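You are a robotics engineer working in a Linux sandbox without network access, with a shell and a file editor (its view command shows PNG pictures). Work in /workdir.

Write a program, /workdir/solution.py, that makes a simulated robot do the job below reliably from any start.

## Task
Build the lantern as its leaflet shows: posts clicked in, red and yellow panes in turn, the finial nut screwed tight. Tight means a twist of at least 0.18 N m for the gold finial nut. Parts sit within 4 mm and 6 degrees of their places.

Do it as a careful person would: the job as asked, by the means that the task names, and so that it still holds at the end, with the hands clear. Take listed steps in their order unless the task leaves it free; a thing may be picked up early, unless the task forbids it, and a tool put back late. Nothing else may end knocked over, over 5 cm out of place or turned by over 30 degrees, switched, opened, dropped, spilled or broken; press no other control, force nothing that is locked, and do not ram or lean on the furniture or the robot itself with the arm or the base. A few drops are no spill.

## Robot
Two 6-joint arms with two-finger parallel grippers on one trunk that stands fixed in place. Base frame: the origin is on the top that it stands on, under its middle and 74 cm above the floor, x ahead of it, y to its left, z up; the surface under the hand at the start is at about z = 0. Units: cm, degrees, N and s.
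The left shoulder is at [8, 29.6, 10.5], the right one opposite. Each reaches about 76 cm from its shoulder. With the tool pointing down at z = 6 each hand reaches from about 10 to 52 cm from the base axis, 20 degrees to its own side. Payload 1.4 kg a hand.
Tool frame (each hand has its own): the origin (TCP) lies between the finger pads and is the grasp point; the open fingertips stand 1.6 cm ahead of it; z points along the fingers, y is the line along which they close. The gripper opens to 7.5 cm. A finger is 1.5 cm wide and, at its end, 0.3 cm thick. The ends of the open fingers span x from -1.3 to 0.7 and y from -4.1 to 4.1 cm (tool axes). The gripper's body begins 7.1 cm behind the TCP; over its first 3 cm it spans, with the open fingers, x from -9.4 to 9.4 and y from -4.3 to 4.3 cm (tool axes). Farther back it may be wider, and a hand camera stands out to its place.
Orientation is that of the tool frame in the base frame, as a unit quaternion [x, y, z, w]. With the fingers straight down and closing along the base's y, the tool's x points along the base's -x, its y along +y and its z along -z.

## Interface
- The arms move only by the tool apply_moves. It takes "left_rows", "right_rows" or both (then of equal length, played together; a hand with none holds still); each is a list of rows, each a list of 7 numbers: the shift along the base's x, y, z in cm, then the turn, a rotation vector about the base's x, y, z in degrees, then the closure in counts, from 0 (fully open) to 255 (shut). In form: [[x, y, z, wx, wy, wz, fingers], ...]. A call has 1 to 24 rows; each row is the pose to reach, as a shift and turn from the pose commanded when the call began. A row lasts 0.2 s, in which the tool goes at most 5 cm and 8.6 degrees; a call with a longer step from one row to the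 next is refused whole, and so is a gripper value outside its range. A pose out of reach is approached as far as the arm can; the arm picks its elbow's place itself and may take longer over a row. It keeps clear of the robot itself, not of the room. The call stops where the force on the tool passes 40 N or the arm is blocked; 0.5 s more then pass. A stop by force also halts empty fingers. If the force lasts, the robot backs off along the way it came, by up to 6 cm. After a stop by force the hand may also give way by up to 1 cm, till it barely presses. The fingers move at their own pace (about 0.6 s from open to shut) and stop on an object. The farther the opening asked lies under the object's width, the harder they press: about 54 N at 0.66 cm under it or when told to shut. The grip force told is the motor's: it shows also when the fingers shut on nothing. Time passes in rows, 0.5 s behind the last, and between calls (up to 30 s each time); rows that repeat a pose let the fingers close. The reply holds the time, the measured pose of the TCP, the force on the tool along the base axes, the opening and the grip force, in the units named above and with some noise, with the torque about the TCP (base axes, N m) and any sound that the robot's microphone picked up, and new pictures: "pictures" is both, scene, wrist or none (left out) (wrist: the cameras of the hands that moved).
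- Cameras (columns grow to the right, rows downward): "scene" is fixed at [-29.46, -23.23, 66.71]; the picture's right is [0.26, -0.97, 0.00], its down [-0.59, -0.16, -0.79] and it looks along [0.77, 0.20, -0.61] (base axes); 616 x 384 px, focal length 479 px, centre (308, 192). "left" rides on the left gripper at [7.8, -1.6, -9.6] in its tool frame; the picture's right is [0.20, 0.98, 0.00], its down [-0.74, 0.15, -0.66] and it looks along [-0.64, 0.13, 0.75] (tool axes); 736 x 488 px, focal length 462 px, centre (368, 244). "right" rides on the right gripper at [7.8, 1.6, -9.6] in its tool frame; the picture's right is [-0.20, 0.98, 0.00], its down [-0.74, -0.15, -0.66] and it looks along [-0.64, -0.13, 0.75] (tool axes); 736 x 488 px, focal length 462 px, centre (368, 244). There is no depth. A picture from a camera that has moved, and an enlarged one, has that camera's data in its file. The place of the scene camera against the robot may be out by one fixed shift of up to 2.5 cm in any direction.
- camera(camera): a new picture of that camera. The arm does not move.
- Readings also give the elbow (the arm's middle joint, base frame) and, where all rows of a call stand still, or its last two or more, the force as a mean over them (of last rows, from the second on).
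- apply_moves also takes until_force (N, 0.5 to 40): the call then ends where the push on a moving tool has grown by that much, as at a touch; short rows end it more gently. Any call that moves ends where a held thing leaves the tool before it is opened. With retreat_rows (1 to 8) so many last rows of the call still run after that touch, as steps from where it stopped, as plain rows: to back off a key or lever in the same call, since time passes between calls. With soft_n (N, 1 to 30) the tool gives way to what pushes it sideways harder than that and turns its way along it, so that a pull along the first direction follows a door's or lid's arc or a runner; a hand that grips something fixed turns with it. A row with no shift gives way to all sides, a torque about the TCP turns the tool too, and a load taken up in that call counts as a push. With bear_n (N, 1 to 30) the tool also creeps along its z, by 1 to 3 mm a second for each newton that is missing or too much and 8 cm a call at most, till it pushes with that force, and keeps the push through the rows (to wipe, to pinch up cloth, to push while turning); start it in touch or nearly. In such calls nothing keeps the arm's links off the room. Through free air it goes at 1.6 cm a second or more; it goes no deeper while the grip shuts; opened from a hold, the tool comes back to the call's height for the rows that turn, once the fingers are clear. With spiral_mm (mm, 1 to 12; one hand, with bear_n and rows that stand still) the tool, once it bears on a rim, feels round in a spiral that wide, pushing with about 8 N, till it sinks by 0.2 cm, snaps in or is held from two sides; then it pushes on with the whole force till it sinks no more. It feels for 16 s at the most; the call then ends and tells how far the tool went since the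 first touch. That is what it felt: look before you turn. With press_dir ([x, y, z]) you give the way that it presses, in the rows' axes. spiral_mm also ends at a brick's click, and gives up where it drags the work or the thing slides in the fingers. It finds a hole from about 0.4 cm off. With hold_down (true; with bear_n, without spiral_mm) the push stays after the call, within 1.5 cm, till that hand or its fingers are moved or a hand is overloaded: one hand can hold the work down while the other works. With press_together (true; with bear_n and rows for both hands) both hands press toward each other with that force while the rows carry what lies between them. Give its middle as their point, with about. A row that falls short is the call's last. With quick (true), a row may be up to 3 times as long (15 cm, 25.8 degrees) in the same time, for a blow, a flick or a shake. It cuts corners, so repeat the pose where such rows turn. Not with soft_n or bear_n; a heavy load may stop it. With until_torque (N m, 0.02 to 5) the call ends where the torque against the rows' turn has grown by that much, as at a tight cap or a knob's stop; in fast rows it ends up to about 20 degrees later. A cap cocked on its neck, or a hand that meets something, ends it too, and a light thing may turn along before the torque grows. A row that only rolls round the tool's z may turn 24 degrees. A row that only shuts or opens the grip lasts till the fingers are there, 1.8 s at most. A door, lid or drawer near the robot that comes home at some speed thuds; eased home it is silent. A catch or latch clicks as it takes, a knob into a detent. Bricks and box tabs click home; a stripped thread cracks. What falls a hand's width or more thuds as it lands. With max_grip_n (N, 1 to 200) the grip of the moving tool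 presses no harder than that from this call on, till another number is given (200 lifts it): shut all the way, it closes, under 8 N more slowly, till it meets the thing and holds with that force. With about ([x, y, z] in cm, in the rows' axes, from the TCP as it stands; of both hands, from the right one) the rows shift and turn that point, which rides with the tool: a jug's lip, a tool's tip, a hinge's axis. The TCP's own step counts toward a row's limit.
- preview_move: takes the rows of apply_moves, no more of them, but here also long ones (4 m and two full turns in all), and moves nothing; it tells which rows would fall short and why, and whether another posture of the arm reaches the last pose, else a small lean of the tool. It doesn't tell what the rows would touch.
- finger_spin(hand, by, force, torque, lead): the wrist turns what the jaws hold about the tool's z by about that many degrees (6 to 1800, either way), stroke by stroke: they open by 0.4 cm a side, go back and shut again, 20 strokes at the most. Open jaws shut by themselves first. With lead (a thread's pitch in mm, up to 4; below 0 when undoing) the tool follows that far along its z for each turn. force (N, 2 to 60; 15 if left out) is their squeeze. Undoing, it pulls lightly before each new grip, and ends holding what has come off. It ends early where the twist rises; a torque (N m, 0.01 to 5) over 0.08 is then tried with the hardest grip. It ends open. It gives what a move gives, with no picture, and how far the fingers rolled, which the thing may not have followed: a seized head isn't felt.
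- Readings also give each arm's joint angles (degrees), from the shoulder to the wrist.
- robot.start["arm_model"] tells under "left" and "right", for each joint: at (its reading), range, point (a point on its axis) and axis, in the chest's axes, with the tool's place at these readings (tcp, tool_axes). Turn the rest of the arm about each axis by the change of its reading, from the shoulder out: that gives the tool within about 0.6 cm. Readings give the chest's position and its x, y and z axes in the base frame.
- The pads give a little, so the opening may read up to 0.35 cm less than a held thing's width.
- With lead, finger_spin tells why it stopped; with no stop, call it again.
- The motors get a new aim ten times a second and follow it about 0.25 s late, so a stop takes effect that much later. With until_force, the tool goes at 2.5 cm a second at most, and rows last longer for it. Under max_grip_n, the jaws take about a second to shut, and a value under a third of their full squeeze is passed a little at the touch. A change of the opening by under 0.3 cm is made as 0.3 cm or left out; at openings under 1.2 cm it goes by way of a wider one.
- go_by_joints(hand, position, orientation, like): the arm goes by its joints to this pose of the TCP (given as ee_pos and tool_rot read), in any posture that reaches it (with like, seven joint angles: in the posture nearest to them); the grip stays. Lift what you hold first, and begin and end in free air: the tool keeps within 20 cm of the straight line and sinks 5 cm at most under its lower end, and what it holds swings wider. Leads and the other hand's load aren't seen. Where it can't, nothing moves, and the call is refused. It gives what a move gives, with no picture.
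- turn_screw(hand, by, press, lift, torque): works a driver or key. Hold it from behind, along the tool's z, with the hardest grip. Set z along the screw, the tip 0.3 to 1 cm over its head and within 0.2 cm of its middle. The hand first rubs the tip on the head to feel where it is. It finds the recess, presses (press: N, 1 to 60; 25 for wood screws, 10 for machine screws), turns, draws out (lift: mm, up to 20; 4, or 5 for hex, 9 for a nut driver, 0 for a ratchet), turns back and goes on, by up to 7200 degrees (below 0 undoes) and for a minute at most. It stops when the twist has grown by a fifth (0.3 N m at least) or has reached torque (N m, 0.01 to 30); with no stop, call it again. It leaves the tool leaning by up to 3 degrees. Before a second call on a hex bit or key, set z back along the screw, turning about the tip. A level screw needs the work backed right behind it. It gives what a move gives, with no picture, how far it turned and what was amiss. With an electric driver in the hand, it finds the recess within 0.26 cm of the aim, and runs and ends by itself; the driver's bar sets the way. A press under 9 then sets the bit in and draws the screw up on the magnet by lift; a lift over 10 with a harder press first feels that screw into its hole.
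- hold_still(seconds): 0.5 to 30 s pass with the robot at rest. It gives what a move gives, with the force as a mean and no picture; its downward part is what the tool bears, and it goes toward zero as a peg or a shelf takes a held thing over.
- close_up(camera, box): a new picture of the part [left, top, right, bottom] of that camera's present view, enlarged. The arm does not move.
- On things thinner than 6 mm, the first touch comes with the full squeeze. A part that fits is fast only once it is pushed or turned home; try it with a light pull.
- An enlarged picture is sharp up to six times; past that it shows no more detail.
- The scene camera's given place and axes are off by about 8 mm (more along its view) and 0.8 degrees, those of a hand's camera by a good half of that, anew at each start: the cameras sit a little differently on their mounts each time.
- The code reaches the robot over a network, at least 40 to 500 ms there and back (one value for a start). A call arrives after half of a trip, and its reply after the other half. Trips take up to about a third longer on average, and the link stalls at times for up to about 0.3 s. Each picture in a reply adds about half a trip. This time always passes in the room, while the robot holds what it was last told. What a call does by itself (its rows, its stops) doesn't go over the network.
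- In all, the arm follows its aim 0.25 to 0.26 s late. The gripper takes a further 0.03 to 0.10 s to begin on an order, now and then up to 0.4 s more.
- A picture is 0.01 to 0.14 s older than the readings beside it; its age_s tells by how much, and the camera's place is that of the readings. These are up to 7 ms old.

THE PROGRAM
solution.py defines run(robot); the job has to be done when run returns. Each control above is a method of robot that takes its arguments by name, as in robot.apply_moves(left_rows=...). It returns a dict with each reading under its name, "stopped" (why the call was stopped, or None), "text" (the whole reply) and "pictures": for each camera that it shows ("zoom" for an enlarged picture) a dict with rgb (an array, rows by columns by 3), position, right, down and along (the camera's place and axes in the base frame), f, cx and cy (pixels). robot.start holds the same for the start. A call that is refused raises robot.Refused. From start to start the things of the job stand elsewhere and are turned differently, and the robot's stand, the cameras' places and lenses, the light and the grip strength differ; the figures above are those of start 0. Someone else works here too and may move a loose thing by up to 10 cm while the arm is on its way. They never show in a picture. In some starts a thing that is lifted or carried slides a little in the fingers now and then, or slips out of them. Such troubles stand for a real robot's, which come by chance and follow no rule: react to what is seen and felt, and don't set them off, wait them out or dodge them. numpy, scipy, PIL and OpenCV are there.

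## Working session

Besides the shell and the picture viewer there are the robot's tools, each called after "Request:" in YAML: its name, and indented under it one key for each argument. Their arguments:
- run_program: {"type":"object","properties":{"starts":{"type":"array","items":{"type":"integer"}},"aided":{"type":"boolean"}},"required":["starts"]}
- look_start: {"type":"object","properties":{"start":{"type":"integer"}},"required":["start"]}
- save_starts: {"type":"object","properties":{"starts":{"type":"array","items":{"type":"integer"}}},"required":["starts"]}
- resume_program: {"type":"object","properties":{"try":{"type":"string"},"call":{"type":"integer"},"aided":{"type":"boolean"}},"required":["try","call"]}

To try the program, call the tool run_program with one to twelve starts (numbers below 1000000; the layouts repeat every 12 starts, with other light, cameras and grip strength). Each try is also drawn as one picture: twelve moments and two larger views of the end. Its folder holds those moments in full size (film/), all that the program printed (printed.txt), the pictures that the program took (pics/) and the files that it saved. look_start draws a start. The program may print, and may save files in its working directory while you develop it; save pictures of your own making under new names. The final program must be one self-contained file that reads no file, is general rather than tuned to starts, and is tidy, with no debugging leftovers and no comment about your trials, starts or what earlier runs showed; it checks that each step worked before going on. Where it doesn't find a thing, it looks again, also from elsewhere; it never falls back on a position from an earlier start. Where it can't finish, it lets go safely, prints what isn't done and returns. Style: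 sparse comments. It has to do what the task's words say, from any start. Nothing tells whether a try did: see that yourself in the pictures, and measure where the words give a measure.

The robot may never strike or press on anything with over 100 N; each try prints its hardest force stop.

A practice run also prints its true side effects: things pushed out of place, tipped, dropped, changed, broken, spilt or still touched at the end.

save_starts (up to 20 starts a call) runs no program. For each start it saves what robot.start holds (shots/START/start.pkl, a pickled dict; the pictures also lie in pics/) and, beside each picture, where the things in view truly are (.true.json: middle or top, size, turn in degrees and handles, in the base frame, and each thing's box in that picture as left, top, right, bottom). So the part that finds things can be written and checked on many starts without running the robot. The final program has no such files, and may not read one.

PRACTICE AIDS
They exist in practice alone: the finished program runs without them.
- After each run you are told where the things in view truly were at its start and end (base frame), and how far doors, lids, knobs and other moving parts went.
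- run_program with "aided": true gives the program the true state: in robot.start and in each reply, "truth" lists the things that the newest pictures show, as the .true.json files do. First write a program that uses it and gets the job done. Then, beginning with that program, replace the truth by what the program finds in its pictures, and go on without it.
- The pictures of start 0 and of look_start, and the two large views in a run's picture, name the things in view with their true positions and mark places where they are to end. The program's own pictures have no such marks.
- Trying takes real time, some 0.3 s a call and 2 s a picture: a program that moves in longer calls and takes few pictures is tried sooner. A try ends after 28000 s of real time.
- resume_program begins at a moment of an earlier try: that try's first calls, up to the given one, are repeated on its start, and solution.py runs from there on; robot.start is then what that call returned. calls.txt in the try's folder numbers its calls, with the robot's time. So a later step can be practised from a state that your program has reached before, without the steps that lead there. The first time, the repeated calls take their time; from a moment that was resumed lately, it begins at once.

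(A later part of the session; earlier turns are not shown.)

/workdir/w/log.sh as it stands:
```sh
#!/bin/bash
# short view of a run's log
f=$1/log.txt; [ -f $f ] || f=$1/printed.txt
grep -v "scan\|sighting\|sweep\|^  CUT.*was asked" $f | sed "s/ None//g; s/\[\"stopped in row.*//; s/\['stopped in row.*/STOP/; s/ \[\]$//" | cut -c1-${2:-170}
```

Request:
run_program:
  starts: [358,359,360,361,362,363,364,365]

```text
start 358: the program ran to its end; ended at 2031 s after 1371 calls; force stops 0; side effects: none; picture: runs/056_start358/film.png
truly, at the start (base frame, cm): lantern base middle [22.9, -9.8, 7.2], turned 79.0 degrees; red lantern pane middle [36.2, -27.3, 5.1], turned -96.0 degrees; yellow lantern pane middle [35.3, -35.9, 5.1], turned -96.0 degrees; red lantern pane middle [42.8, -36.7, 5.1], turned -96.0 degrees; yellow lantern pane middle [43.7, -28.1, 5.1], turned -96.0 degrees; red lantern pane middle [51.1, -28.9, 5.1], turned -96.0 degrees; yellow lantern pane middle [50.2, -37.4, 5.1], turned -96.0 degrees; ring light middle [57.2, 16.0, 2.2], turned 59.0 degrees; lantern roof middle [51.4, -9.0, 1.9], turned -85.0 degrees; lantern post middle [23.6, 24.0, 5.3], turned -115.0 degrees; lantern post middle [20.6, 17.6, 5.3], turned -115.0 degrees; lantern post middle [29.9, 21.0, 5.3], turned -115.0 degrees; lantern post middle [27.0, 14.7, 5.3], turned -115.0 degrees; lantern post middle [36.3, 18.1, 5.3], turned -115.0 degrees; lantern post middle [33.4, 11.7, 5.3], turned -115.0 degrees; gold finial nut middle [36.0, -7.7, 1.3], turned 101.0 degrees
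truly, at the end (base frame, cm): lantern base middle [23.3, -9.1, 7.2], turned 73.0 degrees; red lantern pane middle [17.3, -7.3, 5.7], turned -106.0 degrees; red lantern pane middle [27.8, -4.9, 5.7], turned 133.0 degrees; yellow lantern pane middle [21.9, -3.1, 5.7], turned -166.0 degrees; ring light middle [23.2, -9.2, 4.8], turned -114.0 degrees; lantern roof middle [23.3, -9.2, 11.6], turned -45.0 degrees; lantern post middle [16.3, -10.8, 5.9], turned -168.0 degrees; lantern post middle [25.4, -2.2, 5.9], turned -137.0 degrees; lantern post middle [30.3, -7.4, 5.9], turned -141.0 degrees; lantern post middle [18.4, -3.9, 5.9], turned 163.0 degrees; gold finial nut middle [23.3, -9.1, 15.3], turned -167.0 degrees; fork carton middle [31.0, 34.4, 2.8], turned -90.0 degrees; short gold divider middle [31.0, 38.4, 1.8], turned 0.0 degrees; post holder middle [28.7, 18.1, 1.0], turned -115.0 degrees; divider holder middle [38.5, 37.7, 0.7], turned -90.0 degrees; long gold divider middle [38.5, 41.9, 1.8], turned 0.0 degrees
Setback: the red does not go in [562]
Setback: the red is not seen where it was [619]
Setback: the fingers did not get the red [660]
The lantern is built. [1371]
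cpu 237 MB 260 [1371]

start 359: the program ran to its end; ended at 1176 s after 846 calls; force stops 0; side effects: none; picture: runs/056_start359/film.png
truly, at the start (base frame, cm): lantern base middle [36.0, -7.0, 7.2], turned -14.0 degrees; red lantern pane middle [52.5, -5.3, 5.1], turned -3.0 degrees; yellow lantern pane middle [61.1, -5.8, 5.1], turned -3.0 degrees; red lantern pane middle [61.5, 1.7, 5.1], turned -3.0 degrees; yellow lantern pane middle [52.9, 2.2, 5.1], turned -3.0 degrees; red lantern pane middle [53.4, 9.7, 5.1], turned -3.0 degrees; yellow lantern pane middle [61.9, 9.2, 5.1], turned -3.0 degrees; ring light middle [3.1, 14.7, 2.2], turned 36.0 degrees; lantern roof middle [34.2, 16.7, 1.9], turned -1.0 degrees; lantern post middle [13.0, 0.5, 5.3], turned 4.0 degrees; lantern post middle [20.0, 0.9, 5.3], turned 4.0 degrees; lantern post middle [12.5, 7.5, 5.3], turned 4.0 degrees; lantern post middle [19.5, 7.9, 5.3], turned 4.0 degrees; lantern post middle [12.0, 14.5, 5.3], turned 4.0 degrees; lantern post middle [19.0, 14.9, 5.3], turned 4.0 degrees; gold finial nut middle [16.2, -10.0, 1.3], turned 152.0 degrees
truly, at the end (base frame, cm): lantern base middle [35.9, -7.0, 7.2], turned -14.0 degrees; red lantern pane middle [37.4, -1.0, 5.7], turned -14.0 degrees; yellow lantern pane middle [31.4, -2.7, 5.7], turned 46.0 degrees; red lantern pane middle [29.9, -8.7, 5.7], turned -74.0 degrees; ring light middle [36.0, -6.9, 4.8], turned -108.0 degrees; lantern roof middle [36.0, -6.9, 11.6], turned -14.0 degrees; lantern post middle [30.9, -12.2, 5.9], turned -63.0 degrees; lantern post middle [33.9, -0.1, 5.9], turned -14.0 degrees; lantern post middle [28.9, -5.3, 5.9], turned 27.0 degrees; gold finial nut middle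 [35.9, -7.0, 15.3], turned 127.0 degrees; lantern leaflet middle [36.0, 37.1, 13.3], turned 0.0 degrees; post holder middle [16.0, 7.7, 1.0], turned 4.0 degrees
The lantern is built. [846]
cpu 89 MB 265 [846]

start 360: the program ran to its end; ended at 1312 s after 840 calls; force stops 0; side effects: none; picture: runs/056_start360/film.png
truly, at the start (base frame, cm): lantern base middle [36.1, -14.3, 7.2], turned 63.0 degrees; red lantern pane middle [54.3, -3.2, 5.1], turned 3.0 degrees; yellow lantern pane middle [62.9, -2.8, 5.1], turned 3.0 degrees; red lantern pane middle [62.5, 4.7, 5.1], turned 3.0 degrees; yellow lantern pane middle [53.9, 4.2, 5.1], turned 3.0 degrees; red lantern pane middle [53.6, 11.7, 5.1], turned 3.0 degrees; yellow lantern pane middle [62.2, 12.2, 5.1], turned 3.0 degrees; ring light middle [19.6, 14.4, 2.2], turned -33.0 degrees; lantern roof middle [35.4, 17.9, 1.9], turned 0.0 degrees; lantern post middle [10.4, -12.5, 5.3], turned 1.0 degrees; lantern post middle [17.4, -12.4, 5.3], turned 1.0 degrees; lantern post middle [10.3, -5.5, 5.3], turned 1.0 degrees; lantern post middle [17.3, -5.4, 5.3], turned 1.0 degrees; lantern post middle [10.2, 1.5, 5.3], turned 1.0 degrees; lantern post middle [17.2, 1.6, 5.3], turned 1.0 degrees; gold finial nut middle [33.0, 5.2, 1.3], turned -111.0 degrees
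truly, at the end (base frame, cm): lantern base middle [35.9, -14.4, 7.2], turned 62.0 degrees; red lantern pane middle [41.1, -11.1, 5.7], turned -58.0 degrees; yellow lantern pane middle [30.6, -17.7, 5.7], turned -58.0 degrees; red lantern pane middle [30.4, -11.5, 5.7], turned -118.0 degrees; lantern roof middle [35.8, -14.5, 11.6], turned -57.0 degrees; lantern post middle [28.7, -14.7, 5.9], turned 2.0 degrees; lantern post middle [39.3, -8.0, 5.9], turned -28.0 degrees; lantern post middle [32.5, -20.8, 5.9], turned -28.0 degrees; lantern post middle [32.1, -8.3, 5.9], turned -8.0 degrees; lantern post middle [43.1, -14.1, 5.9], turned -48.0 degrees; gold finial nut middle [35.9, -14.4, 15.3], turned -143.0 degrees; lantern leaflet middle [36.0, 37.1, 13.3], turned 0.0 degrees; post holder middle [13.8, -5.5, 1.0], turned 1.0 degrees
The lantern is built. [840]
cpu 82 MB 263 [840]

start 361: the program ran to its end; ended at 1847 s after 1040 calls; force stops 0; side effects: none; picture: runs/056_start361/film.png
truly, at the start (base frame, cm): lantern base middle [19.8, -12.8, 7.2], turned 66.0 degrees; red lantern pane middle [28.9, -31.3, 5.1], turned -103.0 degrees; yellow lantern pane middle [26.9, -39.6, 5.1], turned -103.0 degrees; red lantern pane middle [34.2, -41.4, 5.1], turned -103.0 degrees; yellow lantern pane middle [36.2, -33.0, 5.1], turned -103.0 degrees; red lantern pane middle [43.5, -34.7, 5.1], turned -103.0 degrees; yellow lantern pane middle [41.5, -43.1, 5.1], turned -103.0 degrees; ring light middle [44.8, 6.5, 2.2], turned -24.0 degrees; lantern roof middle [47.3, -14.6, 1.9], turned -97.0 degrees; lantern post middle [18.2, 20.0, 5.3], turned -82.0 degrees; lantern post middle [19.2, 13.1, 5.3], turned -82.0 degrees; lantern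 post middle [25.1, 21.0, 5.3], turned -82.0 degrees; lantern post middle [26.1, 14.0, 5.3], turned -82.0 degrees; lantern post middle [32.1, 21.9, 5.3], turned -82.0 degrees; lantern post middle [33.0, 15.0, 5.3], turned -82.0 degrees; gold finial nut middle [14.4, 3.2, 1.3], turned 147.0 degrees
truly, at the end (base frame, cm): lantern base middle [18.9, -12.2, 7.2], turned 63.0 degrees; red lantern pane middle [13.3, -9.3, 5.7], turned -117.0 degrees; yellow lantern pane middle [18.6, -5.9, 5.7], turned -177.0 degrees; lantern roof middle [18.8, -12.2, 11.6], turned -57.0 degrees; lantern post middle [22.1, -5.7, 5.9], turned -87.0 degrees; lantern post middle [11.7, -12.6, 5.9], turned 165.0 degrees; lantern post middle [14.9, -6.1, 5.9], turned -159.0 degrees; gold finial nut middle [18.9, -12.2, 15.3], turned -139.0 degrees; fork carton middle [26.0, 29.4, 2.8], turned -90.0 degrees; short gold divider middle [26.0, 33.4, 1.8], turned 0.0 degrees; long gold divider middle [33.5, 36.9, 1.8], turned 0.0 degrees; divider holder middle [33.5, 32.7, 0.7], turned -90.0 degrees; short gold divider middle [41.0, 29.9, 1.8], turned 0.0 degrees; post holder middle [25.6, 17.5, 1.0], turned -82.0 degrees; short gold divider middle [41.0, 33.4, 1.8], turned 0.0 degrees; pane holder middle [35.2, -37.2, 1.0], turned -103.0 degrees
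Setback: the nut slipped out of the fingers [800]
Setback: the nut is not seen where it was [864]
The lantern is built. [1040]
cpu 117 MB 249 [1040]

start 362: the program ran to its end; ended at 1601 s after 866 calls; force stops 0; side effects: none; picture: runs/056_start362/film.png
truly, at the start (base frame, cm): lantern base middle [20.2, -7.9, 7.2], turned -54.0 degrees; red lantern pane middle [25.9, -26.9, 5.1], turned -97.0 degrees; yellow lantern pane middle [24.8, -35.5, 5.1], turned -97.0 degrees; red lantern pane middle [32.3, -36.4, 5.1], turned -97.0 degrees; yellow lantern pane middle [33.3, -27.8, 5.1], turned -97.0 degrees; red lantern pane middle [40.8, -28.7, 5.1], turned -97.0 degrees; yellow lantern pane middle [39.7, -37.3, 5.1], turned -97.0 degrees; ring light middle [19.0, 13.1, 2.2], turned 45.0 degrees; lantern roof middle [42.7, -7.0, 1.9], turned -86.0 degrees; lantern post middle [29.5, 26.8, 5.3], turned -100.0 degrees; lantern post middle [36.4, 25.6, 5.3], turned -100.0 degrees; lantern post middle [43.3, 24.4, 5.3], turned -100.0 degrees; lantern post middle [42.1, 17.5, 5.3], turned -100.0 degrees; gold finial nut middle [4.4, 12.1, 1.3], turned -74.0 degrees; short gold divider middle [36.0, 34.9, 1.8], turned 0.0 degrees; pane holder middle [32.8, -32.1, 1.0], turned -97.0 degrees
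truly, at the end (base frame, cm): lantern base middle [20.3, -7.3, 7.2], turned -63.0 degrees; red lantern pane middle [15.1, -3.9, 5.7], turned -123.0 degrees; red lantern pane middle [25.6, -4.6, 5.7], turned -63.0 degrees; yellow lantern pane middle [20.6, -1.1, 5.7], turned 177.0 degrees; lantern roof middle [20.4, -7.3, 11.6], turned -63.0 degrees; lantern post middle [17.0, -0.9, 5.9], turned 158.0 degrees; lantern post middle [24.2, -1.3, 5.9], turned -153.0 degrees; lantern post middle [13.1, -6.9, 5.9], turned 175.0 degrees; gold finial nut middle [20.3, -7.3, 15.3], turned -98.0 degrees; fork carton middle [21.0, 34.4, 2.8], turned -90.0 degrees; pane holder middle [32.8, -32.1, 1.0], turned -97.0 degrees; short gold divider middle [21.0, 38.4, 1.8], turned 0.0 degrees; short gold divider middle [36.0, 34.9, 1.8], turned 0.0 degrees; divider holder middle [28.5, 37.7, 0.7], turned -90.0 degrees; long gold divider middle [28.5, 41.9, 1.8], turned 0.0 degrees; short gold divider middle [36.0, 38.4, 1.8], turned 0.0 degrees
Setback: the ring is not seen where it was [53]
Setback: the nut lies otherwise than planned [647]
Setback: the base is not seen where it was [843]
The lantern is built. [866]
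cpu 148 MB 249 [866]

start 363: the program ran to its end; ended at 1677 s after 897 calls; force stops 0; side effects: none; picture: runs/056_start363/film.png
truly, at the start (base frame, cm): lantern base middle [27.0, -8.0, 7.2], turned -124.0 degrees; red lantern pane middle [34.3, -26.3, 5.1], turned -93.0 degrees; yellow lantern pane middle [33.9, -34.9, 5.1], turned -93.0 degrees; red lantern pane middle [41.4, -35.3, 5.1], turned -93.0 degrees; yellow lantern pane middle [41.8, -26.7, 5.1], turned -93.0 degrees; red lantern pane middle [49.2, -27.0, 5.1], turned -93.0 degrees; yellow lantern pane middle [48.8, -35.6, 5.1], turned -93.0 degrees; ring light middle [51.3, 6.1, 2.2], turned 27.0 degrees; lantern roof middle [53.0, -11.0, 1.9], turned -90.0 degrees; lantern post middle [23.5, 23.6, 5.3], turned -85.0 degrees; lantern post middle [24.1, 16.7, 5.3], turned -85.0 degrees; lantern post middle [30.5, 24.2, 5.3], turned -85.0 degrees; lantern post middle [31.1, 17.2, 5.3], turned -85.0 degrees; lantern post middle [37.5, 24.8, 5.3], turned -85.0 degrees; lantern post middle [38.0, 17.8, 5.3], turned -85.0 degrees; gold finial nut middle [49.2, 13.9, 1.3], turned 10.0 degrees
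truly, at the end (base frame, cm): lantern base middle [27.0, -7.4, 7.2], turned -126.0 degrees; red lantern pane middle [22.0, -3.8, 5.7], turned 54.0 degrees; yellow lantern pane middle [27.8, -1.3, 5.7], turned 174.0 degrees; lantern roof middle [27.2, -7.5, 11.6], turned -65.0 degrees; lantern post middle [31.3, -1.6, 5.9], turned -106.0 degrees; lantern post middle [19.9, -6.6, 5.9], turned -141.0 degrees; lantern post middle [24.1, -0.8, 5.9], turned -137.0 degrees; gold finial nut middle [27.0, -7.4, 15.3], turned -16.0 degrees; fork carton middle [31.0, 34.4, 2.8], turned -90.0 degrees; short gold divider middle [31.0, 38.4, 1.8], turned 0.0 degrees; post holder middle [30.8, 20.7, 1.0], turned -85.0 degrees; divider holder middle [38.5, 37.7, 0.7], turned -90.0 degrees; pane holder middle [41.6, -31.0, 1.0], turned -93.0 degrees; long gold divider middle [38.5, 41.9, 1.8], turned 0.0 degrees; short gold divider middle [46.0, 34.9, 1.8], turned 0.0 degrees; short gold divider middle [46.0, 38.4, 1.8], turned 0.0 degrees
The lantern is built. [897]
cpu 102 MB 246 [897]

start 364: the program ran to its end; ended at 2724 s after 2123 calls; force stops 4, the hardest at 49 N; side effects: none; picture: runs/056_start364/film.png
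truly, at the start (base frame, cm): lantern base middle [23.4, -10.6, 7.2], turned 94.0 degrees; red lantern pane middle [29.9, -33.0, 5.1], turned -89.0 degrees; yellow lantern pane middle [30.0, -41.6, 5.1], turned -89.0 degrees; red lantern pane middle [37.5, -41.5, 5.1], turned -89.0 degrees; yellow lantern pane middle [37.4, -32.9, 5.1], turned -89.0 degrees; red lantern pane middle [44.9, -32.8, 5.1], turned -89.0 degrees; yellow lantern pane middle [45.0, -41.4, 5.1], turned -89.0 degrees; ring light middle [49.8, 14.5, 2.2], turned -154.0 degrees; lantern roof middle [47.8, -15.4, 1.9], turned -100.0 degrees; lantern post middle [26.4, 20.6, 5.3], turned -91.0 degrees; lantern post middle [26.3, 13.6, 5.3], turned -91.0 degrees; lantern post middle [33.4, 20.4, 5.3], turned -91.0 degrees; lantern post middle [33.3, 13.4, 5.3], turned -91.0 degrees; lantern post middle [40.4, 20.3, 5.3], turned -91.0 degrees; lantern post middle [40.3, 13.3, 5.3], turned -91.0 degrees; gold finial nut middle [44.3, 2.8, 1.3], turned 176.0 degrees
truly, at the end (base frame, cm): lantern base middle [23.7, -10.4, 7.2], turned 95.0 degrees; red lantern pane middle [30.5, 4.0, 0.2], turned -136.0 degrees; yellow lantern pane middle [30.1, -41.6, 5.1], turned -89.0 degrees; red lantern pane middle [17.5, -10.9, 5.7], turned 95.0 degrees; yellow lantern pane middle [37.5, -33.0, 5.1], turned -89.0 degrees; red lantern pane middle [45.0, -32.9, 5.1], turned -89.0 degrees; yellow lantern pane middle [45.1, -41.5, 5.1], turned -89.0 degrees; ring light middle [23.7, -10.4, 4.8], turned 12.0 degrees; lantern roof middle [47.8, -15.4, 1.9], turned -100.0 degrees; lantern post middle [29.6, -6.2, 5.9], turned -139.0 degrees; lantern post middle [17.8, -14.5, 5.9], turned -128.0 degrees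; lantern post middle [17.2, -7.3, 5.9], turned -147.0 degrees; lantern post middle [23.0, -3.2, 5.9], turned -85.0 degrees; lantern post middle [30.2, -13.4, 5.9], turned -132.0 degrees; lantern post middle [24.3, -17.5, 5.9], turned -61.0 degrees; gold finial nut middle [44.3, 2.8, 1.3], turned 176.0 degrees
Setback: the red does not go in [643]
Setback: the red does not go in [841]
Setback: the red does not go in [1035]
Setback: the red does not go in [1313]
Setback: the red does not go in [1536]
Setback: the red does not go in [1734]
Setback: the red does not go in [1902]
Setback: the fingers did not get the red [1994]
Setback: the fingers did not get the red [2034]
Setback: the fingers did not get the red [2100]
Giving up: too many setbacks [2123]
Not done: red, red, yellow, yellow, yellow, roof, nut [2123]
cpu 234 MB 527 [2123]

start 365: the program ran to its end; ended at 1183 s after 808 calls; force stops 0; side effects: none; picture: runs/056_start365/film.png
truly, at the start (base frame, cm): lantern base middle [27.8, -14.5, 7.2], turned -59.0 degrees; red lantern pane middle [29.5, -32.2, 5.1], turned -96.0 degrees; yellow lantern pane middle [28.6, -40.7, 5.1], turned -96.0 degrees; red lantern pane middle [36.1, -41.5, 5.1], turned -96.0 degrees; yellow lantern pane middle [37.0, -32.9, 5.1], turned -96.0 degrees; red lantern pane middle [44.4, -33.7, 5.1], turned -96.0 degrees; yellow lantern pane middle [43.6, -42.3, 5.1], turned -96.0 degrees; ring light middle [44.5, 0.5, 2.2], turned 145.0 degrees; lantern roof middle [50.3, -14.6, 1.9], turned -95.0 degrees; lantern post middle [31.9, 20.8, 5.3], turned -94.0 degrees; lantern post middle [31.4, 13.9, 5.3], turned -94.0 degrees; lantern post middle [38.8, 20.3, 5.3], turned -94.0 degrees; lantern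 post middle [38.3, 13.4, 5.3], turned -94.0 degrees; lantern post middle [45.8, 19.8, 5.3], turned -94.0 degrees; lantern post middle [45.3, 12.9, 5.3], turned -94.0 degrees; gold finial nut middle [51.6, 6.2, 1.3], turned 145.0 degrees
truly, at the end (base frame, cm): lantern base middle [27.2, -14.8, 7.2], turned -59.0 degrees; red lantern pane middle [32.6, -11.6, 5.7], turned 121.0 degrees; yellow lantern pane middle [27.2, -8.6, 5.7], turned 1.0 degrees; lantern roof middle [27.3, -14.8, 11.6], turned -120.0 degrees; lantern post middle [34.4, -14.7, 5.9], turned -120.0 degrees; lantern post middle [30.8, -8.5, 5.9], turned -139.0 degrees; lantern post middle [23.6, -8.6, 5.9], turned -130.0 degrees; gold finial nut middle [27.2, -14.8, 15.3], turned 51.0 degrees; fork carton middle [31.0, 29.4, 2.8], turned -90.0 degrees; short gold divider middle [31.0, 33.4, 1.8], turned 0.0 degrees; pane holder middle [36.5, -37.2, 1.0], turned -96.0 degrees; long gold divider middle [38.5, 36.9, 1.8], turned 0.0 degrees; divider holder middle [38.5, 32.7, 0.7], turned -90.0 degrees; short gold divider middle [46.0, 29.9, 1.8], turned 0.0 degrees; short gold divider middle [46.0, 33.4, 1.8], turned 0.0 degrees; post holder middle [38.6, 16.9, 1.0], turned -94.0 degrees
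Setback: the nut is not seen where it was [631]
The lantern is built. [808]
cpu 80 MB 260 [808]
```

```bash
cd /workdir && w/log.sh runs/056_start364 200 | grep -n "CHECKPOINT\|Setback\|^RED\|^YELLOW\|^POST\|^RING" | head -80
```

```text
4:CHECKPOINT 48 t=111
5:RING DETOUR [24.  6.  0.] 6.6 left lean 30.0 30.0
10:CHECKPOINT 66 t=146
11:RING  [ 23.3 -10.9   2.6] 8.7 left lean 30.0 30.0
24:CHECKPOINT 97 t=195
25:POST  [29.4 -7.1  1.4] 12.8 left lean 15.0 15.0
44:CHECKPOINT 140 t=249
45:POST  [23.  -3.8  1.4] 12.9 left lean 10.0 10.0
59:CHECKPOINT 175 t=289
60:POST  [16.9 -7.7  1.4] 12.8 left lean 15.0 15.0
77:CHECKPOINT 214 t=341
78:POST  [ 17.3 -15.    1.4] 12.4 right lean 20.0 20.0
96:CHECKPOINT 252 t=390
97:POST  [ 23.8 -18.2   1.4] 11.0 right lean 35.0 35.0
113:CHECKPOINT 294 t=441
114:POST  [ 29.8 -14.3   1.4] 11.2 left lean 25.0 25.0
133:CHECKPOINT 336 t=492
134:RED  [ 17.1 -11.4   1.1] 11.0 right lean 20.0 20.0
167:CHECKPOINT 476 t=633
168:RED  [ 26.8 -16.3   1.1] 10.4 right lean 15.0 15.0
207:Setback: the red does not go in
213:CHECKPOINT 668 t=855
255:Setback: the red does not go in
261:CHECKPOINT 864 t=1064
297:Setback: the red does not go in
303:CHECKPOINT 1060 t=1286
321:CHECKPOINT 1128 t=1348
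322:RED  [ 26.9 -16.2   1. ] 12.4 right lean 25.0 25.0
361:Setback: the red does not go in
367:CHECKPOINT 1336 t=1574
409:Setback: the red does not go in
415:CHECKPOINT 1561 t=1819
451:Setback: the red does not go in
457:CHECKPOINT 1757 t=2030
493:Setback: the red does not go in
499:CHECKPOINT 1927 t=2224
501:CHECKPOINT 1932 t=2236
532:CHECKPOINT 1976 t=2353
533:RED DETOUR [34.  4.  0.] -13.9 right lean 0.0 10.0
543:Setback: the fingers did not get the red
550:CHECKPOINT 2017 t=2459
551:RED DETOUR [32.  4.  0.] -8.4 right lean 5.0 15.0
560:Setback: the fingers did not get the red
567:CHECKPOINT 2058 t=2564
568:RED DETOUR [32.  4.  0.] -11.0 right lean 10.0 0.0
580:CHECKPOINT 2083 t=2617
581:RED DETOUR [ 36.8 -42.3   0.5] -12.1 right lean 35.0 55.0
591:Setback: the fingers did not get the red
```

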